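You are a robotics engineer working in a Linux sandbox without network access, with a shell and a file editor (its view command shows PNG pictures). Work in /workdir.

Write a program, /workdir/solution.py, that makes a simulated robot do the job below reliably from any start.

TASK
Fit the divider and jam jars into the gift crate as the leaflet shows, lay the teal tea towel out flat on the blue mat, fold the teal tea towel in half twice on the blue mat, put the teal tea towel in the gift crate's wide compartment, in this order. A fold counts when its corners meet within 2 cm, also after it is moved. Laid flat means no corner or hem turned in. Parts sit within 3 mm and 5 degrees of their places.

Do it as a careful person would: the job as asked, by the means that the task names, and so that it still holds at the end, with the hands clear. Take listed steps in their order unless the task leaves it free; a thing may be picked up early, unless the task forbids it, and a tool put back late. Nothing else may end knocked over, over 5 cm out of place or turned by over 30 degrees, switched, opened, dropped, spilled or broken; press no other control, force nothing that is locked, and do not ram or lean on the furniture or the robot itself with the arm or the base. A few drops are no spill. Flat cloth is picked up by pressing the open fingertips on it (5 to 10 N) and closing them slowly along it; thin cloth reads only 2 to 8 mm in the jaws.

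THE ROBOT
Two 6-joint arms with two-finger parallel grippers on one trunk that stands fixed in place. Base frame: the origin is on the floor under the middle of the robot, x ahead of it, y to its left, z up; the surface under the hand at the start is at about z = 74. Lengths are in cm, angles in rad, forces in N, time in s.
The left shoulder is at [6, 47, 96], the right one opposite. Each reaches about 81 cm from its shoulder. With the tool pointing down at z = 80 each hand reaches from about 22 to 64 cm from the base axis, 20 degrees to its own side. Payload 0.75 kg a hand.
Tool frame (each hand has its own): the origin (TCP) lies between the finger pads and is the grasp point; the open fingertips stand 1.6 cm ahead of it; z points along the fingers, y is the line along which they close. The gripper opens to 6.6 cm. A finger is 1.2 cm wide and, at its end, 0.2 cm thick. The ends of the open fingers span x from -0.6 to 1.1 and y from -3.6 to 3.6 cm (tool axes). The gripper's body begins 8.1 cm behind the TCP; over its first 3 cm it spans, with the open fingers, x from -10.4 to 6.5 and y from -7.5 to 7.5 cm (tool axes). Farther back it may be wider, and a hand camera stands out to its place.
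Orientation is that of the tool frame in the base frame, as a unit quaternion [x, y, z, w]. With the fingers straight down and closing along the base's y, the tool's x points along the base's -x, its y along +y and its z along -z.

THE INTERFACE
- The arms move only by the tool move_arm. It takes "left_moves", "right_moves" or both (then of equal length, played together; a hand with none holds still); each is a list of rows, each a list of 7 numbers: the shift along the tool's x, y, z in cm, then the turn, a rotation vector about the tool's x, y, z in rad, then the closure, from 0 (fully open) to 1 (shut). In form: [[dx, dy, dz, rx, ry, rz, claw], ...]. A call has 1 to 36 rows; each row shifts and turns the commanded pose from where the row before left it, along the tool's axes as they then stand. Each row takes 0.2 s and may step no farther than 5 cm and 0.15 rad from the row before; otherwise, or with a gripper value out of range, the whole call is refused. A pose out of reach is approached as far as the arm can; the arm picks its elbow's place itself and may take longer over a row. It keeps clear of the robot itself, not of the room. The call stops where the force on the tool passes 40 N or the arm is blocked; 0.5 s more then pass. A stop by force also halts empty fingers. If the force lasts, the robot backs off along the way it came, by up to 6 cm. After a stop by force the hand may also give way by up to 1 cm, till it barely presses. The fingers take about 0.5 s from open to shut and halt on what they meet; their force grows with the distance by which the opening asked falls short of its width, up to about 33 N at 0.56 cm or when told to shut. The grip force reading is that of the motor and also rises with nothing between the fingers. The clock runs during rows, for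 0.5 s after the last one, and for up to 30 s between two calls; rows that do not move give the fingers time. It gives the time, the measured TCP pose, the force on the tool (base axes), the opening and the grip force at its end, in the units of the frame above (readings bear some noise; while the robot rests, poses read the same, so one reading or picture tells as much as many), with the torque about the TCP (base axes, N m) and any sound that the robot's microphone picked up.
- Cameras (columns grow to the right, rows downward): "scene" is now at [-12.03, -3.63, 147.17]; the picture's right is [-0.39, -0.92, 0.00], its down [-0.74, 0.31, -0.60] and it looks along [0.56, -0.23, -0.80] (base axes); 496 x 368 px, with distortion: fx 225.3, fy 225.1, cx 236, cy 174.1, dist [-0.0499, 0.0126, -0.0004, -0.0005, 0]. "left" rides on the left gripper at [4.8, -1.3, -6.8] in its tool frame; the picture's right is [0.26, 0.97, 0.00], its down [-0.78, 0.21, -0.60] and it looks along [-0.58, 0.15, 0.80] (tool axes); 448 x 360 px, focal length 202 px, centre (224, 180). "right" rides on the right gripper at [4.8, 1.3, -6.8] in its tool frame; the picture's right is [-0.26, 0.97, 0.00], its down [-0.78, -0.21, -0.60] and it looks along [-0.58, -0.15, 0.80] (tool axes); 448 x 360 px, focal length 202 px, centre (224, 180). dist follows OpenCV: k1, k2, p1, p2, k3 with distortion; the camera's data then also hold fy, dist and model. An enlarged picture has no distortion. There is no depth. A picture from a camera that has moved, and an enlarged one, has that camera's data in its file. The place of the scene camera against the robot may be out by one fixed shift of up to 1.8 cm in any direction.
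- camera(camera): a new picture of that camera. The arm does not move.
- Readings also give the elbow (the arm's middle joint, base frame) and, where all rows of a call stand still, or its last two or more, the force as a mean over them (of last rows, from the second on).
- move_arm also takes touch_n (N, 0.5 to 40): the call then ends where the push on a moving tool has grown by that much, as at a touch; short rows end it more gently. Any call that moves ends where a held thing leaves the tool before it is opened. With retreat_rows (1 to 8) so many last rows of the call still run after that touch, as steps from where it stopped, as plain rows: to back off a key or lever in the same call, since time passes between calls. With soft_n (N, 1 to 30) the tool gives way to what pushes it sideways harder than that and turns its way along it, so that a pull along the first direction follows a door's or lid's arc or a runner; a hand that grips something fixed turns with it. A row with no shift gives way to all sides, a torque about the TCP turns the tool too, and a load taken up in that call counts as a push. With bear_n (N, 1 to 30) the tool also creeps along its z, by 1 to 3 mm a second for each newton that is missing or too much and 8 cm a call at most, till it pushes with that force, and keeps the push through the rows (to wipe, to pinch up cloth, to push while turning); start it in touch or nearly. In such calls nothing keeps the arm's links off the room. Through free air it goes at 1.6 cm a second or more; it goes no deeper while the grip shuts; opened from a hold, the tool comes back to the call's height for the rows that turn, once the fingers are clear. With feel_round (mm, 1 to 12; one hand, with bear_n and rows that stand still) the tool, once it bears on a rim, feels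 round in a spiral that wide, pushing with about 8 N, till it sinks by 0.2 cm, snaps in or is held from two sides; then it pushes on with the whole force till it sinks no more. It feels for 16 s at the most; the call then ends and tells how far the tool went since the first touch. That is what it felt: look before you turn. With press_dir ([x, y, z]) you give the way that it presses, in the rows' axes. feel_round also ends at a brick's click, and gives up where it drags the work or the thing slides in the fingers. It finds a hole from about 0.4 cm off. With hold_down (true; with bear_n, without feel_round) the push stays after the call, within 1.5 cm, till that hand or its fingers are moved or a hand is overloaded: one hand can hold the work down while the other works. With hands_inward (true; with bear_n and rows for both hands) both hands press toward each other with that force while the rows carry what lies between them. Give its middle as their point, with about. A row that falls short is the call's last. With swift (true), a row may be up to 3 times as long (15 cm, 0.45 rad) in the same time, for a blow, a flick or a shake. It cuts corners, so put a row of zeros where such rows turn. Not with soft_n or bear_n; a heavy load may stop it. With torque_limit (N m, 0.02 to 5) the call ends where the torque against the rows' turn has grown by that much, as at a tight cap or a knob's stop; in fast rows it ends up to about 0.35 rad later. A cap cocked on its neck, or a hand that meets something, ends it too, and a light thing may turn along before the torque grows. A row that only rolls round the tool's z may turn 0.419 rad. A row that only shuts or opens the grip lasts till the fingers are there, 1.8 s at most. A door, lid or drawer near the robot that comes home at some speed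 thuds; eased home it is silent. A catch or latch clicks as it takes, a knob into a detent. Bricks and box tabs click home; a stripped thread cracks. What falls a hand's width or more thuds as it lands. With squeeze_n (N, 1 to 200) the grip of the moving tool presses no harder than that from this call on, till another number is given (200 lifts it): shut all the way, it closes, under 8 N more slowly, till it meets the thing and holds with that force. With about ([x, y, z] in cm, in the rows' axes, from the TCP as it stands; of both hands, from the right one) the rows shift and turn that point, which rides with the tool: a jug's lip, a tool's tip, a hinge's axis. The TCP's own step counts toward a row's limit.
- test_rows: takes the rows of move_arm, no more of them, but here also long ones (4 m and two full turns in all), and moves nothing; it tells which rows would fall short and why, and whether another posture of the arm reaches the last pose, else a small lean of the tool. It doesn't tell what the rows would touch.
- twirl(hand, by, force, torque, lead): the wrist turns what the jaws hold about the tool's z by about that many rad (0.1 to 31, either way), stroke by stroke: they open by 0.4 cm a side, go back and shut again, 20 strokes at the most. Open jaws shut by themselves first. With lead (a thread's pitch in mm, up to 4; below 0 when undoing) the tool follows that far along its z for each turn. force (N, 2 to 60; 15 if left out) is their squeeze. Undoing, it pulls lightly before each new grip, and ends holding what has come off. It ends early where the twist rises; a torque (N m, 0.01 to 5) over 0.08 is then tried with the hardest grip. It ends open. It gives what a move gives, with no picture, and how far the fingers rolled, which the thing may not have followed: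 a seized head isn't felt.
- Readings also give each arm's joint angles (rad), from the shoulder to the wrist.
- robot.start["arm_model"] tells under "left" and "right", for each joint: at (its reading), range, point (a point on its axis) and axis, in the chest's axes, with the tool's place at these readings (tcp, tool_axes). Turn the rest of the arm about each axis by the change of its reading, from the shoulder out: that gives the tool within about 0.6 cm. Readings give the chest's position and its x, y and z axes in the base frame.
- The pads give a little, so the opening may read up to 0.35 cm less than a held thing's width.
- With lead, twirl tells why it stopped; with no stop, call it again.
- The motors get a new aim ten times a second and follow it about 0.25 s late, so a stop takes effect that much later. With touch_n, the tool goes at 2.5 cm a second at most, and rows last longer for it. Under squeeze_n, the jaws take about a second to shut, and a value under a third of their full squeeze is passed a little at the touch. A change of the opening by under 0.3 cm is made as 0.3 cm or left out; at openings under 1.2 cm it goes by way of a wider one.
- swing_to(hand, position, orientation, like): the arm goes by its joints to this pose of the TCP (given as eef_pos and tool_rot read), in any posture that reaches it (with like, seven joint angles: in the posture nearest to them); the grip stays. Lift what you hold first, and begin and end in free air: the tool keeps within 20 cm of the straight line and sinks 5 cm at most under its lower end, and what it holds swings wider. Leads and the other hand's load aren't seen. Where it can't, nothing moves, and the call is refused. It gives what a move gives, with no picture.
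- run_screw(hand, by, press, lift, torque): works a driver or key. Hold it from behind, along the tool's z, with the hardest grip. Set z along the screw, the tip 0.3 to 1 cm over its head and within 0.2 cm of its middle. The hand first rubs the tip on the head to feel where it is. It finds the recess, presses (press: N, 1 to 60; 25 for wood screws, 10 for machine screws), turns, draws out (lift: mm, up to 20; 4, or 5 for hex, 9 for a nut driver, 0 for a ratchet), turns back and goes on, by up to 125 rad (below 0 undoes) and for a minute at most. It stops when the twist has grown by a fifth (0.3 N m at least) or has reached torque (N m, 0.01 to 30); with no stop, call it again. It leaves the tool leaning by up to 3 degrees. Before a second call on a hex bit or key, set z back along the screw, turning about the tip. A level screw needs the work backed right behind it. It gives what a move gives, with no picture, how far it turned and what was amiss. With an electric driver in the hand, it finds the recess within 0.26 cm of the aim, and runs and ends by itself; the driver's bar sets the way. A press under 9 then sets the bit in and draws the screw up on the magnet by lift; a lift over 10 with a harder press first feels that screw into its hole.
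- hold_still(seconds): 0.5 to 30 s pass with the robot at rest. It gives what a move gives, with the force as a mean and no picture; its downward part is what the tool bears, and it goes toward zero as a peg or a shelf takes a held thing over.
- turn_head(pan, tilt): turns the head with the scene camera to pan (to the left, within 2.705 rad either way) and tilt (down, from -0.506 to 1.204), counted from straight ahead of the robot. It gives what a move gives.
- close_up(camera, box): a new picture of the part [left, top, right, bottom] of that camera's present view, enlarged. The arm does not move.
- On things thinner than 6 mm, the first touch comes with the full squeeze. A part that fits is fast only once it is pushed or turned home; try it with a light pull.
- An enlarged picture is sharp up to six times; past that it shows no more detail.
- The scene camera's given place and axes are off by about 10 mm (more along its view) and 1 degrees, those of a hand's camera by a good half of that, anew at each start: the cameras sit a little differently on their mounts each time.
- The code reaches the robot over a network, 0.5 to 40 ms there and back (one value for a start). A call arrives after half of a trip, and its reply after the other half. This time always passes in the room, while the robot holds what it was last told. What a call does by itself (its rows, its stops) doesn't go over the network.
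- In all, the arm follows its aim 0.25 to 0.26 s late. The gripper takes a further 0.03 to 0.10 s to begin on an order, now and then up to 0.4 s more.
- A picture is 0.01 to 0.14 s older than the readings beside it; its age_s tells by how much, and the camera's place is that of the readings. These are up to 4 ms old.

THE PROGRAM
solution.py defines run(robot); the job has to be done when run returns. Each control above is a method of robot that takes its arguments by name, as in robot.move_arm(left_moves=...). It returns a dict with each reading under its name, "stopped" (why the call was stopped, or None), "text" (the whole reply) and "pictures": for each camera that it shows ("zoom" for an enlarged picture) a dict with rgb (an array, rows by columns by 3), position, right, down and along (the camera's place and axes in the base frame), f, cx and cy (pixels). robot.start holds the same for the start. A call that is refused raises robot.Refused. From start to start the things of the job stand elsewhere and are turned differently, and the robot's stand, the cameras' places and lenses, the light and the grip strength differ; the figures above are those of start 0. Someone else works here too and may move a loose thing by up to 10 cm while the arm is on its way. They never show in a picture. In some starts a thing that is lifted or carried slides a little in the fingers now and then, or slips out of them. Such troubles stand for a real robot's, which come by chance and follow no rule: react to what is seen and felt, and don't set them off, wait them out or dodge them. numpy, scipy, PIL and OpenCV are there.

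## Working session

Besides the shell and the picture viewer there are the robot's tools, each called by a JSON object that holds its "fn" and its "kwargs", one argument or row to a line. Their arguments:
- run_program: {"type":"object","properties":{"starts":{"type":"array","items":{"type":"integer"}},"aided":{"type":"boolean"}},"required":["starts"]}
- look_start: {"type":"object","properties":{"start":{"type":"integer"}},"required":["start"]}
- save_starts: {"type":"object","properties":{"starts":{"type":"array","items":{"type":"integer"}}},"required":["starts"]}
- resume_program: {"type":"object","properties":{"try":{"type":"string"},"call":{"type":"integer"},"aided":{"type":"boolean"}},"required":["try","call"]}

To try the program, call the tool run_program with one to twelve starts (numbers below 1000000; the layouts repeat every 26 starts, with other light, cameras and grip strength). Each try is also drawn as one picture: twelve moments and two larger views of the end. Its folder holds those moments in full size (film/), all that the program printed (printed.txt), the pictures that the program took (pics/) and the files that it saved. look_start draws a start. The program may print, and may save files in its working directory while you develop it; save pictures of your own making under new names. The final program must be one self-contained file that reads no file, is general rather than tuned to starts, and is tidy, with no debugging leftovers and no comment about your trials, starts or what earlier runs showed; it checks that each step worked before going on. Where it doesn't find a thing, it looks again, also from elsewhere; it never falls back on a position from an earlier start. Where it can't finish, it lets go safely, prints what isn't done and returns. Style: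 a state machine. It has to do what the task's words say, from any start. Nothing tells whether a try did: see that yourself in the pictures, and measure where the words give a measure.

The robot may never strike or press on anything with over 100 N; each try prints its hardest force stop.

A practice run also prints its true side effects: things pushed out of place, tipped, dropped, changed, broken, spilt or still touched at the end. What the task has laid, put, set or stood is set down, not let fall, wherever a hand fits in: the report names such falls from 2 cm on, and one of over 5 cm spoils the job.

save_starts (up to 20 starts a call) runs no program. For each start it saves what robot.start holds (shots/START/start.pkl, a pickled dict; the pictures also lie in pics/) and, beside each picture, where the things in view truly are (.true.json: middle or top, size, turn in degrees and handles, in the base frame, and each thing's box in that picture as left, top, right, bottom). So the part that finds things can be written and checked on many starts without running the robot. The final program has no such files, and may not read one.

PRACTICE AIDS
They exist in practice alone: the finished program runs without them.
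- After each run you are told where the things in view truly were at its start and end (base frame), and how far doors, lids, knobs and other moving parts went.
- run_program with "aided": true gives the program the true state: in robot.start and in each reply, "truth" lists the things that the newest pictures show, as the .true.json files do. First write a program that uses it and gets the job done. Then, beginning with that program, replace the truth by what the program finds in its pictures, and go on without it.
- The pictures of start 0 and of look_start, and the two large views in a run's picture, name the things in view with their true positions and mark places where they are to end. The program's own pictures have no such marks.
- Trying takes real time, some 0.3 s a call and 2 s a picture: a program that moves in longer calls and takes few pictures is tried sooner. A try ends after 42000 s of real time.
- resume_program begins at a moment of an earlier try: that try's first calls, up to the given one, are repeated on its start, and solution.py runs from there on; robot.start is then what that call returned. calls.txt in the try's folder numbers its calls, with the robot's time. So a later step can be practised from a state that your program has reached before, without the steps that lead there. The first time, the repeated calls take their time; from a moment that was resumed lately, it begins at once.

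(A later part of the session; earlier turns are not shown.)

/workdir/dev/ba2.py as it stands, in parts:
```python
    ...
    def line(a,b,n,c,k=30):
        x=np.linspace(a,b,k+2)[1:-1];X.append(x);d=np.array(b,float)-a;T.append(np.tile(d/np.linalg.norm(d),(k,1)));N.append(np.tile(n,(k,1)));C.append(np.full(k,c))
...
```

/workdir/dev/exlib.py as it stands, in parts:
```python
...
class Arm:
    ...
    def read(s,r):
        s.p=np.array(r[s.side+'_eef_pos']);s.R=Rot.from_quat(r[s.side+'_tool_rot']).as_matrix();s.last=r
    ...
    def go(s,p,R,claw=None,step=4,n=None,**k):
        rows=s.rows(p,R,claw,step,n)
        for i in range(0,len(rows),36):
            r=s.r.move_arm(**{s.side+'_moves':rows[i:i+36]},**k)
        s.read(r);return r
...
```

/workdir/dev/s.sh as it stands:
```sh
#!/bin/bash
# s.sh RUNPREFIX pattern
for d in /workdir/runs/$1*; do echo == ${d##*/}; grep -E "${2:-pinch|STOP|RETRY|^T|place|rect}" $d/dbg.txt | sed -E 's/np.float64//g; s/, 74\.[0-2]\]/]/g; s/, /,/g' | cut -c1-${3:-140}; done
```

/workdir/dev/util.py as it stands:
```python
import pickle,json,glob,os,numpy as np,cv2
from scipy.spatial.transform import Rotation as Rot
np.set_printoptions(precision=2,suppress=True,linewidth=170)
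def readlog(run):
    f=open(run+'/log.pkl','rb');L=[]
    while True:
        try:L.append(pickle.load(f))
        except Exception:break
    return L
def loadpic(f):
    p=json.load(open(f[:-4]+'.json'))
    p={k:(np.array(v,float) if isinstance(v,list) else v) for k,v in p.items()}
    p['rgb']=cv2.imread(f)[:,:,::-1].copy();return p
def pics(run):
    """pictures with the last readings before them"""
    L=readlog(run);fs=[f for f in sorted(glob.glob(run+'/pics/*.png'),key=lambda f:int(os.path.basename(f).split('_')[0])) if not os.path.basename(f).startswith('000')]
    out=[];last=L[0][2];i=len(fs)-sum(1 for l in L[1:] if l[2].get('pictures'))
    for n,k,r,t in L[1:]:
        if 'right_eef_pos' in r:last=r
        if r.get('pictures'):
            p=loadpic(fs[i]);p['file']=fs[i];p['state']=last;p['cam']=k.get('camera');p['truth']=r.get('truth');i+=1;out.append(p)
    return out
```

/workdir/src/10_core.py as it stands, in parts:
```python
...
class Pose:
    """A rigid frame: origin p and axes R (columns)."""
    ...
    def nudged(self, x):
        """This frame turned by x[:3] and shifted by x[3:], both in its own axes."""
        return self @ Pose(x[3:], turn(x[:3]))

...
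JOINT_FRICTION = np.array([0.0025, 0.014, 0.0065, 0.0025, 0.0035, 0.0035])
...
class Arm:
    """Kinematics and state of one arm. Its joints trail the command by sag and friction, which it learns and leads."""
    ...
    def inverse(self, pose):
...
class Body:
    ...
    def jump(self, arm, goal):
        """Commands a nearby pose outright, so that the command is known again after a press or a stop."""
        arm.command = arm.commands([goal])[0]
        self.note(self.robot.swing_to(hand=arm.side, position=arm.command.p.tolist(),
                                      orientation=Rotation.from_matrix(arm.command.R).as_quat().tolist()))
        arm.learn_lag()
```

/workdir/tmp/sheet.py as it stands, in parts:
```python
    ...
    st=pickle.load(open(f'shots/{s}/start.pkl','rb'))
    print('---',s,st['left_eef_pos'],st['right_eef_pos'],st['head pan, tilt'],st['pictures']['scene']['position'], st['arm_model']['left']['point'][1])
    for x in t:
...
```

{"fn": "run_program", "kwargs": {
  "starts": [6,9,16,10],
  "aided": true
}}

```text
start 6: the program ran to its end; ended at 166 s after 99 calls; force stops 0; side effects: jc towel is still touched; picture: runs/105_start6/film.png
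truly, at the start (base frame, cm): crate divider middle [43.1, -50.1, 77.0], turned 58.0 degrees; strawberry jam jar middle [45.6, -37.7, 78.0], turned 58.0 degrees; quince jam jar middle [38.5, -40.9, 78.0], turned 58.0 degrees; gooseberry jam jar middle [53.2, -42.6, 78.0], turned 58.0 degrees; rhubarb jam jar middle [53.3, -50.4, 78.0], turned 58.0 degrees; blackberry jam jar middle [45.9, -45.6, 78.0], turned 58.0 degrees; teal tea towel middle [46.9, 21.2, 75.5], its own corners [[56.6, 5.7, 74.1], [67.7, 18.8, 74.1], [27.4, 21.1, 74.1], [35.4, 11.0, 74.1]], 37% lying open; blue mat top [45.0, -7.0, 74.0], turned -90.0 degrees; gift crate's wide compartment top [46.3, -45.0, 74.6], turned 58.0 degrees; gift crate middle [44.4, -48.0, 76.1], turned 58.0 degrees
truly, at the end (base frame, cm): crate divider middle [43.1, -50.1, 77.0], turned 58.0 degrees; strawberry jam jar middle [45.6, -37.7, 78.0], turned 58.0 degrees; quince jam jar middle [38.5, -40.9, 78.0], turned 58.0 degrees; gooseberry jam jar middle [53.2, -42.6, 78.0], turned 58.0 degrees; rhubarb jam jar middle [53.3, -50.4, 78.0], turned 58.0 degrees; blackberry jam jar middle [45.9, -45.6, 78.0], turned 58.0 degrees; teal tea towel middle [48.5, -5.4, 74.2], its own corners [[64.5, 17.7, 74.1], [31.2, 16.4, 74.1], [35.4, -28.7, 74.1], [64.0, -27.3, 74.1]], 94% lying open; blue mat top [45.0, -7.0, 74.0], turned -90.0 degrees; gift crate's wide compartment top [46.3, -45.0, 74.6], turned 58.0 degrees; gift crate middle [44.4, -48.0, 76.1], turned 58.0 degrees; jam gift leaflet middle [79.8, -8.6, 87.3], turned -94.0 degrees
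RETRY the towel is not in the fingers

start 9: the program ran to its end; ended at 149 s after 89 calls; force stops 0; side effects: none; picture: runs/105_start9/film.png
truly, at the start (base frame, cm): crate divider middle [49.2, -46.9, 77.0], turned 24.0 degrees; strawberry jam jar middle [58.2, -38.0, 78.0], turned 24.0 degrees; quince jam jar middle [50.5, -36.7, 78.0], turned 24.0 degrees; gooseberry jam jar middle [61.8, -46.2, 78.0], turned 24.0 degrees; rhubarb jam jar middle [57.6, -52.8, 78.0], turned 24.0 degrees; blackberry jam jar middle [54.1, -44.8, 78.0], turned 24.0 degrees; teal tea towel middle [41.4, 19.9, 75.4], its own corners [[53.7, 6.3, 74.1], [62.3, 21.1, 74.1], [22.2, 16.3, 74.1], [31.5, 7.5, 74.1]], 37% lying open; blue mat top [45.0, -7.0, 74.0], turned -90.0 degrees; gift crate's wide compartment top [54.8, -44.5, 74.6], turned 24.0 degrees; gift crate middle [51.5, -45.9, 76.1], turned 24.0 degrees
truly, at the end (base frame, cm): crate divider middle [49.2, -46.9, 77.0], turned 24.0 degrees; strawberry jam jar middle [58.2, -38.0, 78.0], turned 24.0 degrees; quince jam jar middle [50.5, -36.7, 78.0], turned 24.0 degrees; gooseberry jam jar middle [61.8, -46.2, 78.0], turned 24.0 degrees; rhubarb jam jar middle [57.6, -52.8, 78.0], turned 24.0 degrees; blackberry jam jar middle [54.1, -44.8, 78.0], turned 24.0 degrees; teal tea towel middle [45.1, -2.7, 74.1], its own corners [[62.2, 19.7, 74.1], [28.8, 20.2, 74.1], [28.7, -25.0, 74.1], [61.7, -25.2, 74.1]], 99% lying open; blue mat top [45.0, -7.0, 74.0], turned -90.0 degrees; gift crate's wide compartment top [54.8, -44.5, 74.6], turned 24.0 degrees; gift crate middle [51.5, -45.9, 76.1], turned 24.0 degrees
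RETRY the towel is out of reach

start 16: the program ran to its end; ended at 150 s after 89 calls; force stops 0; side effects: none; picture: runs/105_start16/film.png
truly, at the start (base frame, cm): crate divider middle [47.0, -41.7, 77.0], turned -99.0 degrees; strawberry jam jar middle [49.7, -54.1, 78.0], turned -99.0 degrees; quince jam jar middle [54.9, -48.3, 78.0], turned -99.0 degrees; gooseberry jam jar middle [40.8, -52.7, 78.0], turned -99.0 degrees; rhubarb jam jar middle [37.5, -45.7, 78.0], turned -99.0 degrees; blackberry jam jar middle [46.2, -47.0, 78.0], turned -99.0 degrees; teal tea towel middle [42.2, 23.7, 75.5], its own corners [[54.1, 9.9, 74.1], [63.2, 24.4, 74.1], [23.0, 20.7, 74.1], [32.5, 12.0, 74.1]], 37% lying open; blue mat top [40.0, -2.0, 74.0], turned -90.0 degrees; gift crate's wide compartment top [46.1, -47.7, 74.6], turned -99.0 degrees; gift crate middle [46.6, -44.2, 76.1], turned -99.0 degrees
truly, at the end (base frame, cm): crate divider middle [47.0, -41.7, 77.0], turned -99.0 degrees; strawberry jam jar middle [49.7, -54.1, 78.0], turned -99.0 degrees; quince jam jar middle [54.9, -48.3, 78.0], turned -99.0 degrees; gooseberry jam jar middle [40.8, -52.7, 78.0], turned -99.0 degrees; rhubarb jam jar middle [37.5, -45.7, 78.0], turned -99.0 degrees; blackberry jam jar middle [46.2, -47.0, 78.0], turned -99.0 degrees; teal tea towel middle [41.6, -1.8, 74.1], its own corners [[57.8, 21.2, 74.1], [24.6, 20.6, 74.1], [26.1, -24.7, 74.1], [58.1, -23.1, 74.1]], 97% lying open; blue mat top [40.0, -2.0, 74.0], turned -90.0 degrees; gift crate's wide compartment top [46.1, -47.7, 74.6], turned -99.0 degrees; gift crate middle [46.6, -44.2, 76.1], turned -99.0 degrees
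RETRY the towel is out of reach

start 10: the program ran to its end; ended at 219 s after 130 calls; force stops 0; side effects: none; picture: runs/105_start10/film.png
truly, at the start (base frame, cm): crate divider middle [47.2, -48.4, 77.0], turned 140.0 degrees; strawberry jam jar middle [35.3, -44.3, 78.0], turned 140.0 degrees; quince jam jar middle [37.5, -51.7, 78.0], turned 140.0 degrees; gooseberry jam jar middle [41.1, -37.4, 78.0], turned 140.0 degrees; rhubarb jam jar middle [48.8, -38.3, 78.0], turned 140.0 degrees; blackberry jam jar middle [43.2, -45.0, 78.0], turned 140.0 degrees; teal tea towel middle [44.0, 22.9, 75.5], its own corners [[47.5, 5.0, 74.1], [62.6, 13.2, 74.1], [25.8, 29.9, 74.1], [29.7, 17.5, 74.1]], 37% lying open; blue mat top [45.0, -7.0, 74.0], turned -90.0 degrees; gift crate's wide compartment top [42.6, -44.5, 74.6], turned 140.0 degrees; gift crate middle [45.3, -46.8, 76.1], turned 140.0 degrees
truly, at the end (base frame, cm): crate divider middle [47.2, -48.4, 77.0], turned 140.0 degrees; strawberry jam jar middle [35.3, -44.3, 78.0], turned 140.0 degrees; quince jam jar middle [37.5, -51.7, 78.0], turned 140.0 degrees; gooseberry jam jar middle [41.1, -37.4, 78.0], turned 140.0 degrees; rhubarb jam jar middle [48.8, -38.3, 78.0], turned 140.0 degrees; blackberry jam jar middle [43.2, -45.0, 78.0], turned 140.0 degrees; teal tea towel middle [38.8, 3.6, 74.5], its own corners [[28.2, 13.9, 74.1], [33.2, -10.3, 74.4], [32.6, -9.2, 74.3], [32.5, -9.3, 74.1]], 30% lying open; blue mat top [45.0, -7.0, 74.0], turned -90.0 degrees; gift crate's wide compartment top [42.6, -44.5, 74.6], turned 140.0 degrees; gift crate middle [45.3, -46.8, 76.1], turned 140.0 degrees
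```

```bash
cd /workdir && bash dev/s.sh 105 '^T|rect|pinch|crept|RETRY|STOP' 190
```

```text
== 105_start10
T 48 look w 6.6 6.6 top 79.3 open 0.37 [[47.5,5.0],[62.6,13.2],[25.8,29.9],[29.7,17.5]] gaps [13.0]
  rect [44.51 22.07] 2.77 [38.94 17.07] flaw 6.59 31.47
pinch left 0.24 [ 0.17 -0.66  0.13] lean 0.01
T 62 look w 5.46 6.6 top 78.6 open 0.55 [[49.2,3.9],[62.4,13.4],[23.6,30.3],[30.9,-0.7]] gaps []
  rect [42.54 18.6 ] 0.23 [39.29 24.79] flaw 11.02 19.68
pinch right 0.24 [ 0.41 -0.02  0.01] lean 0.14
pinch left 0.24 [-0.37 -0.58  0.14] lean 0.32
T 77 hang w 0.21 0.24 top 107.6 open 0.07 [[24.3,21.1,104.0],[23.6,20.2,77.5],[22.5,-23.4,76.5],[24.2,-24.6,103.7]] gaps []
T 79 laid w 0.21 0.24 top 76.4 open 0.86 [[56.2,21.0],[27.4,19.7],[28.4,-24.9],[56.5,-24.6]] gaps []
T 89 flat w 5.94 5.97 top 74.6 open 1.0 [[61.7,21.0],[28.4,19.9],[29.1,-24.7],[62.4,-24.6,74.3]] gaps []
  rect [44.97 -2.35] 1.58 [45.22 33.46] flaw 0.52
STOP stopped in row 20 (left hand): the held thing left the tool; the commanded pose is now the measured one [0.33,0.33]
pinch left 0.24 [ 0.5  -0.31  0.19] lean 0.00
pinch right 0.24 [0.3  0.27 0.2 ] lean 0.00
T 102 hang w 0.24 0.24 top 93.5 open 0.09 [[27.2,21.1,76.8],[26.9,20.7,77.0],[26.2,-24.5,76.9],[26.9,-24.6,76.6]] gaps [0.5,0.8]
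T 104 down w 0.24 0.24 top 76.8 open 0.49 [[33.9,20.7],[33.7,20.6],[34.1,-24.4],[34.2,-24.5]] gaps [0.2,0.2]
T 109 strip w 2.46 2.46 top 75.6 open 0.52 [[33.9,20.7],[33.7,20.6],[34.2,-24.4],[34.2,-24.5]] gaps [0.2,0.1]
  rect [41.65 -2.02] 1.58 [45.33 16.67] flaw 0.53
pinch left 0.87 [0.04 0.3  0.18] lean 0.07
T 117 dragged w 0.12 2.46 top 76.0 open 0.5 [[33.8,38.7],[34.0,38.7,75.7],[31.8,-6.3],[31.9,-6.8]] gaps [1.6,0.5]
  rect [40.51 15.52] 1.51 [45.42 16.5 ] flaw 2.75
T 119 rolled w 0.12 2.46 top 78.8 open 0.32 [[28.2,19.7],[32.3,-3.5,76.8],[32.1,-7.1],[32.2,-7.4]] gaps [0.3,4.4,4.7]
  rect [37.92 -0.27] 1.57 [14.61 12.41] flaw 2.98
  crept [-0.04 -0.7 ] [30.97 -7.39]
T 121 rolled w 0.12 2.46 top 79.8 open 0.31 [[28.9,17.4],[32.1,-5.8,77.8],[32.2,-7.4,74.3],[32.2,-7.6]] gaps [0.3,3.8,4.1]
  rect [38.32 -0.7 ] 1.58 [14.07 13.17] flaw 3.06
  crept [-0.02 -0.3 ] [30.95 -7.69]
T 123 down w 0.12 2.46 top 77.0 open 0.31 [[28.9,16.9],[32.6,-7.2,75.5],[32.2,-7.7,74.3],[32.2,-7.9]] gaps [0.3,1.4,1.6]
T 130 packet w 2.52 2.46 top 77.0 open 0.3 [[28.2,13.9],[33.2,-10.3,74.4],[32.6,-9.2,74.3],[32.5,-9.3]] gaps [0.2,1.3,1.3]
  rect [39.78  3.73] 1.64 [26.99 16.67] flaw 3.98
== 105_start16
T 48 look w 6.6 6.6 top 79.4 open 0.37 [[54.1,9.9],[63.2,24.4],[23.0,20.7],[32.5,12.0]] gaps [12.9]
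  rect [42.56 22.8 ] -2.92 [38.84 14.56] flaw 7.66 32.19
pinch left 0.25 [ 0.35 -0.79  0.11] lean 0.01
T 62 look w 5.51 6.6 top 78.6 open 0.54 [[55.7,9.2],[62.8,24.6],[21.6,21.0],[33.1,-1.6]] gaps []
  rect [42.77 18.97] 0.29 [39.93 22.55] flaw 6.75 18.06
pinch right 0.25 [ 0.87 -0.24  0.09] lean 0.10
pinch left 0.25 [-0.03 -0.46  0.15] lean 0.26
T 77 hang w 0.21 0.25 top 107.0 open 0.1 [[23.1,21.3,104.0],[22.9,20.8,77.2],[21.9,-24.1,77.1],[23.4,-24.3,104.4]] gaps []
T 79 laid w 0.23 0.25 top 75.9 open 0.86 [[54.0,21.2],[24.7,20.1],[25.6,-24.9],[53.7,-24.4]] gaps []
T 89 flat w 6.01 5.95 top 75.4 open 0.97 [[57.8,21.2],[24.6,20.6],[26.1,-24.7],[58.1,-23.1]] gaps []
  rect [40.31 -1.93] 1.59 [45.36 32.48] flaw 0.80
RETRY the towel is out of reach
== 105_start6
T 48 look w 6.6 6.6 top 79.3 open 0.37 [[56.6,5.7],[67.7,18.8],[27.4,21.1],[35.4,11.0]] gaps [12.9]
  rect [47.65 20.25] -3.07 [39.08 14.9 ] flaw 7.51 30.94
pinch left 0.26 [ 0.34 -0.85  0.16] lean 0.01
T 62 look w 5.51 6.6 top 78.6 open 0.54 [[58.1,4.9],[67.4,19.0],[26.0,21.3],[36.1,-3.3]] gaps []
  rect [47.21 16.19] 0.17 [40.44 22.55] flaw 6.71 18.29
pinch right 0.23 [ 0.94 -0.3   0.11] lean 0.12
pinch left 0.23 [-0.22 -0.68  0.08] lean 0.46
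T 77 hang w 0.23 0.23 top 107.0 open 0.09 [[24.0,19.1,103.6],[25.0,18.2,77.4],[22.8,-26.1,77.4],[24.6,-26.0,104.4]] gaps []
T 79 laid w 0.23 0.23 top 76.1 open 0.88 [[57.0,19.3],[27.5,18.9],[28.1,-26.1],[56.5,-25.7]] gaps []
T 89 flat w 6.01 6.04 top 75.7 open 0.98 [[62.9,18.6],[29.5,15.8],[34.0,-28.8],[65.0,-25.4]] gaps []
  rect [47.38 -5.18] 1.65 [45.13 33.23] flaw 1.38
STOP stopped in row 20 (right hand): the held thing left the tool; the commanded pose is now the measured one [0.03,0.33]
pinch left 0.0 [ 1.49 -1.07  0.16] lean 0.00
pinch right 0.26 [0.53 0.36 0.11] lean 0.00
RETRY the towel is not in the fingers
== 105_start9
T 48 look w 6.61 6.61 top 79.3 open 0.37 [[53.7,6.3],[62.3,21.1],[22.2,16.3],[31.5,7.5]] gaps [12.8]
  rect [42.86 18.77] -3.11 [38.83 16.68] flaw 8.25 31.01
pinch left 0.28 [ 0.3  -0.97  0.15] lean 0.01
T 62 look w 5.46 6.61 top 79.0 open 0.48 [[53.7,6.3],[62.3,21.1],[21.9,17.0],[33.0,-1.0]] gaps []
  rect [41.42 17.35] 0.5 [39.24 20.82] flaw 8.27 18.58
pinch right 0.32 [ 0.89 -0.3   0.15] lean 0.08
pinch left 0.21 [-0.4  -0.72  0.03] lean 0.30
T 77 hang w 0.21 0.32 top 107.2 open 0.07 [[24.3,20.5,104.0],[25.2,19.5,77.4],[23.7,-24.7,77.1],[24.3,-25.5,104.0]] gaps []
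T 79 laid w 0.21 0.32 top 76.1 open 0.88 [[56.5,20.4],[27.3,19.8],[27.9,-25.3],[56.6,-25.4]] gaps []
T 89 flat w 5.98 5.98 top 74.8 open 0.99 [[62.2,19.7],[28.8,20.2],[28.7,-25.0],[61.7,-25.2]] gaps []
  rect [44.73 -2.86] 1.56 [45.03 33.21] flaw 0.78
RETRY the towel is out of reach
```

```bash
cd /workdir && cat dev/tv.py dev/hv.py; python3 dev/hv.py 105_start10 3 0.8 2:
```

```text
"""tv.py RUNPREFIX [cols] [scale]: plan views kept by see()"""
exec(open('/workdir/dev/rp.py').read())
ims=[]
for run in sorted(glob.glob('/workdir/runs/%s_*'%sys.argv[1]),key=lambda r:int(r.split('start')[1].split('_')[0])):
    for tag,k in kept(run):
        if 'rect' not in tag: continue
        top,p0,out,oc=k; px=lambda p:((np.array(p)[...,:2]-p0)/.15)[...,::-1]
        im=dots(top,px(out),(255,0,0),0)
        if oc is not None:
            for c,col in zip(oc,((255,0,0),(255,255,0),(0,255,0),(255,0,255))): im=dots(im,px(c),col,2)
        im=np.ascontiguousarray(im[::-1,::-1]); cv2.putText(im,run.split('start')[1],(3,14),0,.5,(0,0,0),2); ims.append(im)
if len(sys.argv)>4: ims=eval('ims[%s]'%sys.argv[4])
sheet(ims,int(sys.argv[2]) if len(sys.argv)>2 else 4,float(sys.argv[3]) if len(sys.argv)>3 else .8)
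"""hv.py RUNPREFIX [cols] [scale] [slice]: pictures kept by dbg_hand"""
exec(open('/workdir/dev/rp.py').read())
ims=[]
for run in sorted(glob.glob('/workdir/runs/%s*'%sys.argv[1])):
    row=[]
    for tag,k in kept(run):
        if 'hand' not in tag: continue
        im=np.ascontiguousarray(np.hstack(k)); cv2.putText(im,run.split('start')[1]+' %d'%len(row)+tag[6:],(3,14),0,.5,(0,0,255),2); row.append(im)
    ims+=eval('row[%s]'%sys.argv[4]) if len(sys.argv)>4 else row
sheet(ims,int(sys.argv[2]) if len(sys.argv)>2 else 3,float(sys.argv[3]) if len(sys.argv)>3 else .7)
```

View /workdir/tmp/m.png

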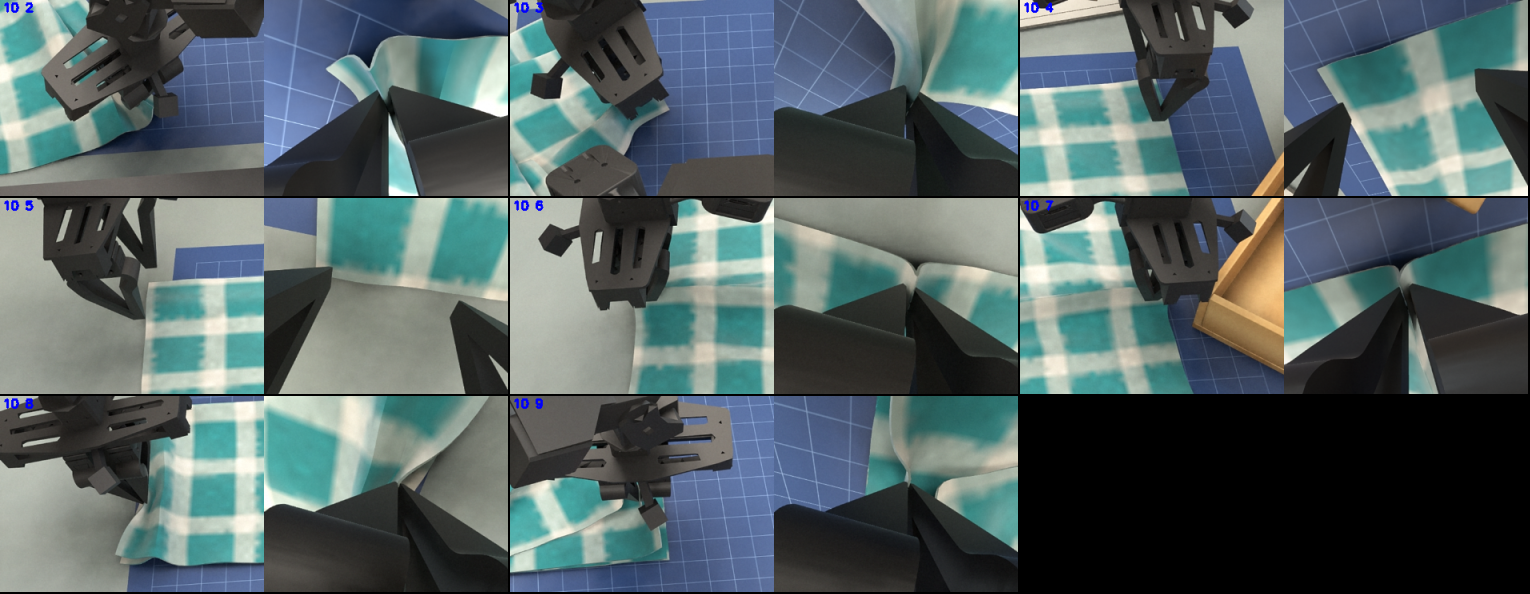

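```bash
cd /workdir && cat dev/rp.py | head -30; python3 - <<'EOF'
exec(open('/workdir/dev/rp.py').read())
L=readlog('/workdir/runs/105_start10')
for i in range(88,115):
    n,k,r,t=L[i]
    if n in('move_arm','swing_to'): print(i,n,{a:(len(b) if 'moves' in a else b) for a,b in k.items() if a not in('position','orientation')},r['time_s'],r['left_eef_pos'],r['left_width'],r['left_finger_force'],r['left_ft_force'],r['text'][:150].replace('\n',' | '))
EOF
```

```text
"""Offline helpers: load the sources, replay a logged run."""
import glob,os,pickle,json,sys,numpy as np,cv2
sys.path.insert(0,'/workdir/dev')
from util import readlog,loadpic
for _f in sorted(glob.glob('/workdir/src/[0-8]*.py')): exec(compile(open(_f).read(),_f,'exec'))
np.set_printoptions(precision=2,suppress=True,linewidth=170)
class End(Exception): pass
class Replay:
    class Refused(Exception): pass
    def __init__(s,run):
        s.L=readlog(run); s.start=s.L[0][2]; s.n=0
        fs=[f for f in sorted(glob.glob(run+'/pics/*.png'),key=lambda f:int(os.path.basename(f).split('_')[0])) if not os.path.basename(f).startswith('000')]
        ns=[n for n,l in enumerate(s.L) if n and l[2].get('pictures')]; s.files=dict(zip(ns,fs[len(fs)-len(ns):]))
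    def __getattr__(s,name):
        def f(**k):
            s.n+=1
            if s.n>=len(s.L) or s.L[s.n][0]!=name: raise End(s.n,name)
            r=dict(s.L[s.n][2]); s.truth=r.get('truth')
            if r.get('pictures'): r['pictures']={c:dict(p,rgb=cv2.imread(s.files[s.n])[:,:,::-1].copy()) for c,p in r['pictures'].items()}
            return r
        return f
def data(run):
    D=pickle.load(open(run+'/data.pkl','rb'))
    for k,v in D.items():
        if isinstance(v,dict) and 'rgb' in v: D[k]=View(v)
    D['hand']=[View(v) for v in D.get('hand',[])]
    return D
def sheet(ims,cols,scale=1.,out='/workdir/tmp/m.png'):
    ims=[np.clip(np.asarray(i,np.float32),0,255).astype(np.uint8) for i in ims]; ims=[np.dstack([i]*3) if i.ndim==2 else i for i in ims]
    ims=[cv2.resize(i,None,fx=scale,fy=scale,interpolation=cv2.INTER_AREA if scale<1 else cv2.INTER_CUBIC) for i in ims]
90 move_arm {'left_moves': 21, 'right_moves': 21} 155.1 [44.64, 19.12, 77.45] 5.04 0.1 [2.4, -2.2, 3.4] time_s: 155.1 | left_eef_pos: [44.64, 19.12, 77.45] | left_tool_rot: [0.732, 0.681, 0.011, -0.019] | left_ft_force: [2.4, -2.2, 3.4] | left_torque: [0.26, 0.2
91 move_arm {'left_moves': 2, 'right_moves': 2} 156.0 [44.79, 18.72, 76.21] 5.04 0.1 [2.4, 0.0, 5.6] time_s: 156.0 | left_eef_pos: [44.79, 18.72, 76.21] | left_tool_rot: [0.736, 0.677, 0.011, -0.01] | left_ft_force: [2.4, 0.0, 5.6] | left_torque: [0.23, 0.29,
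92 move_arm {'left_moves': 23, 'right_moves': 23, 'bear_n': 5, 'press_dir': [-0.008239196612332227, 0.00916639013152009, 0.9996706063770417]} 161.1 [45.05, 18.49, 75.66] 0.33 0.5 [1.5, -1.2, 3.3] time_s: 161.1 | left_eef_pos: [45.05, 18.49, 75.66] | left_tool_rot: [0.738, 0.675, 0.012, -0.001] | left_ft_force: [1.5, -1.2, 3.3] | left_mean force: [3.88,
93 move_arm {'left_moves': 3, 'right_moves': 3, 'bear_n': 5, 'press_dir': [-0.008239196612332227, 0.00916639013152009, 0.9996706063770417]} 163.3 [45.3, 18.34, 75.67] 0.24 32.9 [-10.1, 7.1, 9.8] time_s: 163.3 | left_eef_pos: [45.3, 18.34, 75.67] | left_tool_rot: [0.738, 0.675, 0.013, 0.004] | left_ft_force: [-10.1, 7.1, 9.8] | left_mean force: [-11.36
94 swing_to {'hand': 'left'} 164.1 [44.93, 18.5, 77.14] 0.24 32.9 [13.2, -8.5, -7.3] time_s: 164.1 | left_eef_pos: [44.93, 18.5, 77.14] | left_tool_rot: [0.734, 0.679, 0.013, -0.001] | left_ft_force: [13.2, -8.5, -7.3] | left_torque: [-0.22, -
97 swing_to {'hand': 'right'} 165.0 [44.89, 18.52, 77.16] 0.24 33.0 [14.1, -10.0, -8.2] time_s: 165.0 | left_eef_pos: [44.89, 18.52, 77.16] | left_tool_rot: [0.734, 0.679, 0.014, -0.002] | left_ft_force: [14.1, -10.0, -8.2] | left_torque: [-0.24,
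100 move_arm {'left_moves': 16, 'right_moves': 16} 168.9 [26.9, 19.08, 93.53] 0.24 33.0 [9.6, -12.2, 0.7] time_s: 168.9 | left_eef_pos: [26.9, 19.08, 93.53] | left_tool_rot: [0.736, 0.677, 0.013, 0.005] | left_ft_force: [9.6, -12.2, 0.7] | left_torque: [0.33, 0.28
103 move_arm {'left_moves': 23, 'right_moves': 23} 176.3 [49.29, 19.8, 75.76] 0.24 33.3 [-23.6, 7.4, 10.1] time_s: 176.3 | left_eef_pos: [49.29, 19.8, 75.76] | left_tool_rot: [0.696, 0.646, -0.313, -0.033] | left_ft_force: [-23.6, 7.4, 10.1] | left_torque: [0.11, -
105 move_arm {'left_moves': 5, 'right_moves': 5} 177.9 [48.43, 20.01, 75.98] 2.4 0.0 [22.3, -7.9, 4.7] time_s: 177.9 | left_eef_pos: [48.43, 20.01, 75.98] | left_tool_rot: [0.695, 0.644, -0.318, -0.033] | left_ft_force: [22.3, -7.9, 4.7] | left_torque: [0.08, 0
106 move_arm {'left_moves': 11, 'right_moves': 11} 180.6 [52.57, 20.17, 83.27] 2.46 0.0 [-4.5, 1.3, -7.0] time_s: 180.6 | left_eef_pos: [52.57, 20.17, 83.27] | left_tool_rot: [0.692, 0.649, -0.315, -0.038] | left_ft_force: [-4.5, 1.3, -7.0] | left_torque: [-0.03, 
107 move_arm {'left_moves': 25, 'right_moves': 25} 186.2 [29.46, 58.03, 106.0] 2.46 0.0 [0.7, -0.1, -9.5] time_s: 186.2 | left_eef_pos: [29.46, 58.03, 106.0] | left_tool_rot: [-0.188, 0.982, 0.019, 0.007] | left_ft_force: [0.7, -0.1, -9.5] | left_torque: [0.13, -0
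110 move_arm {'left_moves': 15} 190.0 [39.42, 20.52, 77.77] 4.95 0.0 [3.1, -2.2, 5.6] time_s: 190.0 | left_eef_pos: [39.42, 20.52, 77.77] | left_tool_rot: [0.043, 0.999, -0.016, -0.006] | left_ft_force: [3.1, -2.2, 5.6] | left_torque: [0.24, 0.
111 move_arm {'left_moves': 2} 190.9 [39.62, 20.27, 76.46] 4.95 0.0 [3.4, -3.0, 4.9] time_s: 190.9 | left_eef_pos: [39.62, 20.27, 76.46] | left_tool_rot: [0.048, 0.999, -0.023, 0.001] | left_ft_force: [3.4, -3.0, 4.9] | left_torque: [0.29, 0.3
112 move_arm {'left_moves': 23, 'bear_n': 3, 'press_dir': [0.012005633212319901, 0.049114174905491206, 0.9987210133938925]} 196.1 [39.67, 18.33, 75.56] 0.87 6.4 [-9.7, 9.1, 8.9] time_s: 196.1 | left_eef_pos: [39.67, 18.33, 75.56] | left_tool_rot: [0.047, 0.995, -0.089, 0.005] | left_ft_force: [-9.7, 9.1, 8.9] | left_mean force: [-9.6,
113 swing_to {'hand': 'left'} 197.4 [39.85, 18.12, 77.07] 0.12 32.9 [-0.7, 1.2, -9.3] time_s: 197.4 | left_eef_pos: [39.85, 18.12, 77.07] | left_tool_rot: [0.045, 0.995, -0.09, 0.009] | left_ft_force: [-0.7, 1.2, -9.3] | left_torque: [-0.16, -0
```

```bash
cd /workdir && cat > dev/calls.py <<'EOF'
"""calls.py RUN from to side"""
import sys; sys.path.insert(0,'/workdir/dev')
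from util import readlog
import numpy as np
L=readlog('/workdir/runs/'+sys.argv[1])
for i in range(int(sys.argv[2]),min(len(L),int(sys.argv[3]))):
    n,k,r,t=L[i]
    if 'time_s' in r and 'left_width' in r:
        print(i,n[:5],{a[:6]:(len(b) if 'moves' in a else b) for a,b in k.items() if a not in('position','orientation','press_dir')},r['time_s'],*[x for s in sys.argv[4].split(',') for x in (r[s+'_eef_pos'],r[s+'_width'],r[s+'_finger_force'],r[s+'_ft_force'])],(r['stopped'] or '')[:50],r['text'].split('\n')[-1][:120] if 'head pan' not in r['text'].split('\n')[-1] else '')
EOF
python3 dev/calls.py 105_start6 77 100 left,right; python3 dev/hv.py 105_start6 2 0.9 4:
```

```text
78 move_ {'right_': 36, 'left_m': 36} 138.5 [55.49, 18.64, 76.3] 0.23 25.8 [-13.5, 5.0, 11.2] [54.82, -23.19, 75.96] 0.23 25.7 [-1.0, 2.6, 5.1]  
80 move_ {'right_': 17, 'left_m': 17, 'bear_n': 6} 142.4 [58.65, 18.84, 75.81] 5.97 0.1 [-23.5, 9.1, 10.5] [58.03, -23.65, 75.86] 6.01 0.1 [-15.3, -4.9, 10.9]  
81 swing {'hand': 'right'} 143.3 [58.66, 18.84, 75.82] 5.97 0.1 [-21.8, 8.0, 10.2] [57.56, -24.07, 78.78] 6.04 0.2 [1.4, 0.2, -6.0]  
84 swing {'hand': 'left'} 144.2 [58.29, 19.4, 78.53] 6.01 0.0 [-0.7, -0.5, -7.0] [57.58, -24.08, 78.83] 6.04 0.0 [3.0, 1.8, -7.6]  
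87 move_ {'left_m': 23, 'right_': 23} 149.3 [29.81, 57.74, 105.86] 6.01 0.1 [2.7, 0.5, -7.4] [30.05, -57.75, 106.21] 6.04 0.0 [2.9, 0.0, -7.5]  
90 move_ {'left_m': 22, 'right_': 22} 154.6 [45.68, 15.44, 76.82] 5.02 0.1 [2.4, -1.4, 4.2] [49.49, -26.31, 77.4] 5.05 0.2 [2.6, 1.2, 3.9]  
91 move_ {'left_m': 1, 'right_': 1} 155.3 [46.29, 15.0, 76.94] 5.02 0.0 [13.0, -10.6, -5.8] [49.44, -25.79, 76.48] 5.05 0.0 [2.7, 1.3, 4.7]  
92 move_ {'left_m': 23, 'right_': 23, 'bear_n': 5} 162.1 [47.22, 14.37, 75.88] 0.03 0.1 [-3.4, 2.8, 3.6] [49.57, -25.64, 75.79] 0.33 1.2 [-4.9, -2.2, 1.4] stopped in row 20 (right hand): the held thing lef stopped in row 20 (right hand): the held thing left the tool; the commanded pose is now the measured one
93 move_ {'left_m': 3, 'right_': 3, 'bear_n': 5} 164.2 [47.58, 14.17, 75.84] 0.0 20.6 [-9.8, 7.0, 10.9] [49.98, -25.46, 75.79] 0.26 26.1 [-11.3, -4.6, 10.9]  
94 swing {'hand': 'left'} 165.0 [46.12, 15.22, 77.28] 0.0 20.3 [13.6, -11.4, -7.3] [49.97, -25.47, 75.79] 0.26 25.5 [-10.9, -5.4, 11.9]  
97 swing {'hand': 'right'} 165.9 [45.97, 15.31, 77.3] 0.0 20.5 [8.2, -6.0, -7.0] [49.21, -25.93, 76.98] 0.26 25.5 [13.6, 7.5, -8.3]  
```

View /workdir/tmp/m.png

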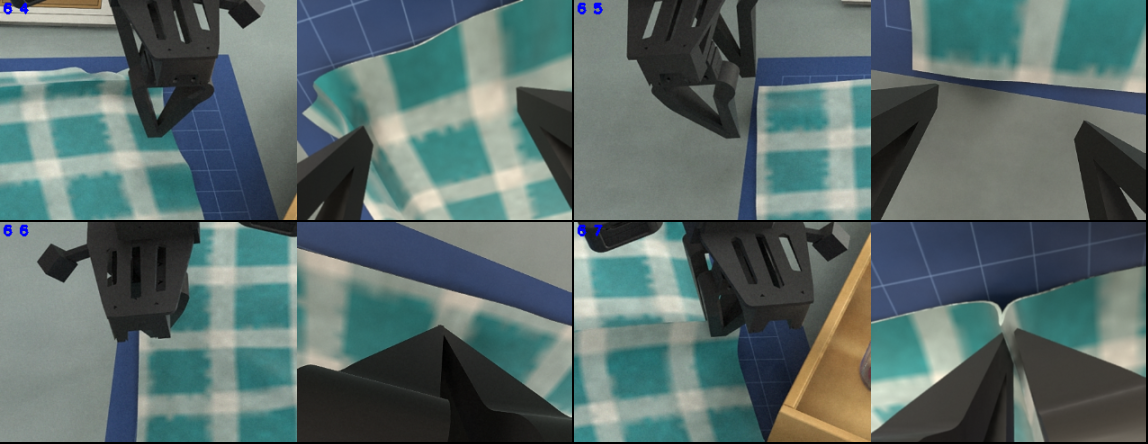

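```bash
cd /workdir && cat > tmp/sag.py <<'EOF'
exec(open('/workdir/dev/rp.py').read())
D=[]
for run in sorted(glob.glob('/workdir/runs/10[2345]_*')+glob.glob('/workdir/runs/091_*')):
    try: L=readlog(run)
    except Exception as e: continue
    if 'arm_model' not in L[0][2] or L[0][2]['time_s']>0: continue
    for side in('left','right'):
        a=Arm(side,L[0][2]); cmd=None; 
        for i,(n,k,r,t) in enumerate(L[1:],1):
            if n=='swing_to' and k['hand']==side: cmd=Pose(k['position'],Rotation.from_quat(k['orientation']).as_matrix())
            if n=='move_arm' and side+'_moves' in k:
                if r['stopped'] or 'bear_n' in k: cmd=None
                if cmd is None: continue
                qs=[a.inverse(cmd)]
                for row in k[side+'_moves']:
                    cmd=cmd.nudged(np.r_[row[3:6],row[:3]]); qs.append(a.inverse(cmd))
                a.read(r); qs=np.array(qs)
                # play operator
                f=JOINT_FRICTION*1.5; s=qs[0].copy()
                for q in qs: s=np.clip(s,q-f,q+f)
                way=(qs[-1]-s)/f
                if a.reading.p[2]>76.5 and (a.width<.5 or r[side+'_finger_force']<3):
                    D.append((run.split('/')[-1]+side[0],a.q,qs[-1]-a.inverse(a.reading),way,a.reading.p-a.shoulder,np.array(r[side+'_elbow'])-a.shoulder,a.reading.R[:,2]))
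pickle.dump(D,open('/workdir/tmp/sag.pkl','wb')); print(len(D))
import matplotlib; matplotlib.use('Agg'); import matplotlib.pyplot as plt
fig,ax=plt.subplots(2,3,figsize=(15,8)); names=sorted({d[0] for d in D})
for j in range(6):
    for d in D:
        if abs(d[3][j])<.99: continue
        rw=np.hypot(*(d[4]-12*d[6])[:2]); re=np.hypot(*d[5][:2])*np.sign(d[5][:2]@d[4][:2])
        x=rw if j!=2 else rw-re
        ax.flat[j].plot(x,d[2][j],'.' if d[3][j]>0 else 'x',color='C%d'%(names.index(d[0])%10),ms=4)
plt.tight_layout(); plt.savefig('/workdir/tmp/m.png',dpi=80)
EOF
python3 tmp/sag.py
```

```text
283Traceback (most recent call last):
  File "/workdir/tmp/sag.py", line 25, in <module>
    import matplotlib; matplotlib.use('Agg'); import matplotlib.pyplot as plt
    ^^^^^^^^^^^^^^^^^
ModuleNotFoundError: No module named 'matplotlib'
```

```bash
cd /workdir && cat > tmp/sag2.py <<'EOF'
import pickle,numpy as np,cv2
np.set_printoptions(precision=4,suppress=True,linewidth=170)
D=pickle.load(open('/workdir/tmp/sag.pkl','rb')); names=sorted({d[0] for d in D})
ims=[]
for j in range(6):
    im=np.full((300,400,3),255,np.uint8); X=[];Y=[]
    for d in D:
        if abs(d[3][j])<.99: continue
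        rw=np.hypot(*(d[4]-12*d[6])[:2]); re=np.hypot(*d[5][:2])*np.sign(d[5][:2]@d[4][:2])
        x=rw if j!=2 else rw-re
        s=[.01,.07,.03,.01,.015,.01][j]
        cv2.circle(im,(int(x*6),int(150-d[2][j]/s*150)),2,(255,0,0) if d[3][j]>0 else (0,0,255),-1)
        X.append([1,rw/50,re/50,d[3][j],d[3][j]*rw/50,d[3][j]*re/50]); Y.append(d[2][j])
    cv2.line(im,(0,150),(400,150),(0,0,0)); ims.append(im); X=np.array(X);Y=np.array(Y)
    for cols in ([0,3],[0,1,2,3],[0,1,2,3,4,5]):
        c=np.linalg.lstsq(X[:,cols],Y,rcond=None)[0]; print(j,c,np.std(Y-X[:,cols]@c).round(4))
cv2.imwrite('/workdir/tmp/m.png',np.vstack([np.hstack(ims[:3]),np.hstack(ims[3:])]))
EOF
python3 tmp/sag2.py
```

```text
0 [-0.0001  0.0035] 0.0043
0 [-0.0014  0.0014  0.0008  0.0035] 0.0042
0 [-0.0018  0.0026 -0.0008  0.0012  0.0056 -0.0092] 0.0041
1 [-0.0162  0.0153] 0.0071
1 [-0.004  -0.0123 -0.0152  0.0182] 0.0047
1 [-0.0003 -0.0207 -0.0109  0.0132  0.0044  0.0095] 0.004
2 [-0.0058  0.0091] 0.0065
2 [-0.0034 -0.0066  0.0114  0.0085] 0.0064
2 [-0.0026 -0.0063  0.0096  0.0012  0.0153 -0.0186] 0.0062
3 [-0.0004  0.0019] 0.003
3 [ 0.0017 -0.0033  0.0021  0.0019] 0.003
3 [ 0.0001 -0.0005  0.0002 -0.0044  0.0098 -0.0059] 0.0028
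4 [-0.0009  0.006 ] 0.005
4 [ 0.003  -0.0049 -0.001   0.0052] 0.0049
4 [-0.0007  0.0014 -0.0058 -0.0003  0.0097 -0.0079] 0.0049
5 [-0.0006  0.0033] 0.0053
5 [-0.0009 -0.0007  0.0041  0.0033] 0.0053
5 [-0.0006 -0.0013  0.0051 -0.0024  0.0113 -0.0135] 0.0051
```

View /workdir/tmp/m.png

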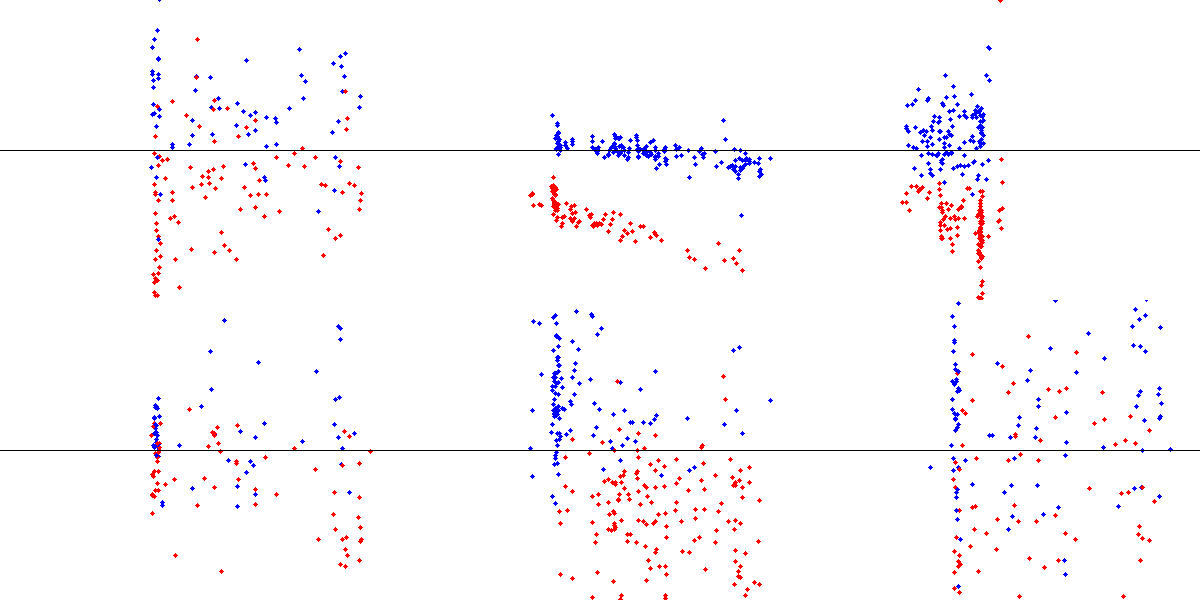

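```bash
cd /workdir && cat > tmp/sag3.py <<'EOF'
import pickle,numpy as np
np.set_printoptions(precision=4,suppress=True,linewidth=170)
D=pickle.load(open('/workdir/tmp/sag.pkl','rb')); names=sorted({d[0] for d in D})
def test(F,S,scale,n0,n1,rel=.3):
    E=[[] for _ in range(6)]
    for nm in names:
        lag=np.c_[S,F]; P=np.array([np.diag([.01 if not scale else .005,rel*f])**2 for f in F]); last=None; k=0
        for d in D:
            if d[0]!=nm: continue
            P=P+np.diag([n0+n1*(20 if last is None else np.linalg.norm(d[4]-last)),0])**2; last=d[4]
            h=np.c_[np.ones(6),d[3]]; r=np.hypot(*(d[4]-12*d[6])[:2])/50
            if scale: h[1]*=[r,.3+.7*r]
            e=d[2]-(h*lag).sum(1); k+=1
            for j in range(6):
                if abs(d[3][j])>.99 and k>3: E[j].append(e[j])
            ph=np.einsum('jab,jb->ja',P,h); g=ph/((ph*h).sum(1)+.002**2)[:,None]; lag=lag+g*e[:,None]; P=P-g[:,:,None]*ph[:,None]
    return np.array([np.sqrt(np.mean(np.square(e))) for e in E])
print(test([0.0025, 0.014, 0.0065, 0.0025, 0.0035, 0.0035],[0,-.02,-.005,0,0,0],0,.0015,.0002))
for n0,n1 in((.0015,.0002),(.0015,.00005),(.001,.00002),(.0005,.00001)):
    print(n0,n1,test([0.003, 0.02, 0.008, 0.0025, 0.005, 0.0035],[0,-.024,-.005,0,0,0],1,n0,n1))
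EOF
python3 tmp/sag3.py
```

```text
[0.0044 0.0096 0.0085 0.0035 0.0067 0.0071]
0.0015 0.0002 [0.0044 0.0062 0.0083 0.0035 0.0063 0.0071]
0.0015 5e-05 [0.0042 0.0058 0.0079 0.0033 0.0058 0.0067]
0.001 2e-05 [0.0041 0.0055 0.0076 0.0031 0.0054 0.0062]
0.0005 1e-05 [0.004  0.0052 0.0073 0.003  0.0052 0.006 ]
```

```bash
cd /workdir && cat > tmp/sag4.py <<'EOF'
exec(open('/workdir/dev/rp.py').read())
np.set_printoptions(precision=1,suppress=True,linewidth=170,sign=' ')
run='/workdir/runs/105_start6'; L=readlog(run); side='left'
a=Arm(side,L[0][2]); cmd=None
for i,(n,k,r,t) in enumerate(L[1:],1):
    if n=='swing_to' and k['hand']==side:
        q0=a.inverse(a.reading); cmd=Pose(k['position'],Rotation.from_quat(k['orientation']).as_matrix()); a.read(r); print(i,'swing',np.sign(a.inverse(a.reading)-q0),1000*(a.inverse(cmd)-a.inverse(a.reading)),a.reading.p,cmd.p-a.reading.p)
    if n=='move_arm' and side+'_moves' in k:
        a.read(r)
        if r['stopped'] or 'bear_n' in k: cmd=None
        if cmd is None: continue
        qs=[a.inverse(cmd)]
        for row in k[side+'_moves']:
            cmd=cmd.nudged(np.r_[row[3:6],row[:3]]); qs.append(a.inverse(cmd))
        f=JOINT_FRICTION*1.5; s=qs[0].copy()
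        for q in qs: s=np.clip(s,q-f,q+f)
        print(i,'move ',(qs[-1]-s)/f,1000*(qs[-1]-a.inverse(a.reading)),a.reading.p,cmd.p-a.reading.p)
EOF
python3 tmp/sag4.py
```

```text
52 swing [ 1. -1.  1.  1.  1. -1.] [  1.6 -45.6   6.7   1.4  -1.   -7. ] [ 33.4  15.8  76.5] [ 0.5 -0.4  1.8]
55 move  [-1.  1. -1. -1. -1. -1.] [ -6.1   8.5 -12.5  -1.6  -7.5  -4.2] [ 35.8   3.7  75.8] [-0.  -0.5 -0.1]
57 swing [-1. -1. -1. -1.  1.  1.] [ -3.2 -54.2  -9.6   3.7   0.2  -5.1] [ 36.2   0.1  79.5] [ 0.5 -1.   3.3]
60 move  [ 1.  1. -1. -1.  1.  1.] [ -0.5  12.3 -21.7  -0.8   3.6  -2.6] [  30.2   58.   105.4] [ 0.5  0.2  0.3]
69 move  [-1.  1.  1. -1. -1.  1.] [ -2.9 -11.6  20.3  -6.  -21.7   3.1] [ 58.9   8.1  78.5] [-0.1 -0.2  0.2]
70 move  [ 1.   0.7  1.  -1.  -1.   1. ] [  3.6 -14.9  20.5  -5.1 -18.8   8.1] [ 58.9   8.1  77. ] [ 0.1  0.2  0.4]
72 swing [ 1. -1. -1.  1.  1.  1.] [  3.  -59.   -0.7  -1.7  -2.4   6.5] [ 60.9   9.6  78.6] [ 0.9 -0.4  4. ]
75 move  [-1.  -1.   1.  -0.3  1.  -1. ] [  4.8 -34.4   6.7   3.9   2.2  -6.6] [  22.6   18.   107.3] [-0.1  0.6  0.9]
78 move  [ 1.  1. -1. -1.  1.  1.] [ 6.9 17.2 -8.5  0.5 13.8 -1.3] [ 55.5  18.6  76.3] [-0.1  0.5 -0.8]
84 swing [ 1. -1. -1.  1.  1. -1.] [  1.6 -63.   -0.5   0.6  -5.1  -3.4] [ 58.3  19.4  78.5] [ 1.  -0.4  3.8]
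87 move  [ 1. -1. -1. -1.  1.  1.] [  2.4 -18.  -26.2  -1.6   6.4   4.6] [  29.8   57.7  105.9] [ 0.2  0.1  1.3]
90 move  [-1.  1.  1.  0. -1.  1.] [-1.1 -1.5  2.8 -3.5 -5.9  6.1] [ 45.7  15.4  76.8] [-0.  -0.1  0. ]
91 move  [ 1.  -1.   1.  -0.5 -1.   0.3] [  4.5 -55.5  12.6  -5.2 -12.    5.3] [ 46.3  15.   76.9] [ 0.7 -0.4  2.6]
94 swing [-1. -1.  1.  1.  1. -1.] [ -1.7 -48.6  -1.1  -0.9   9.5  -1.4] [ 46.1  15.2  77.3] [ 0.5 -0.5  2.5]
```

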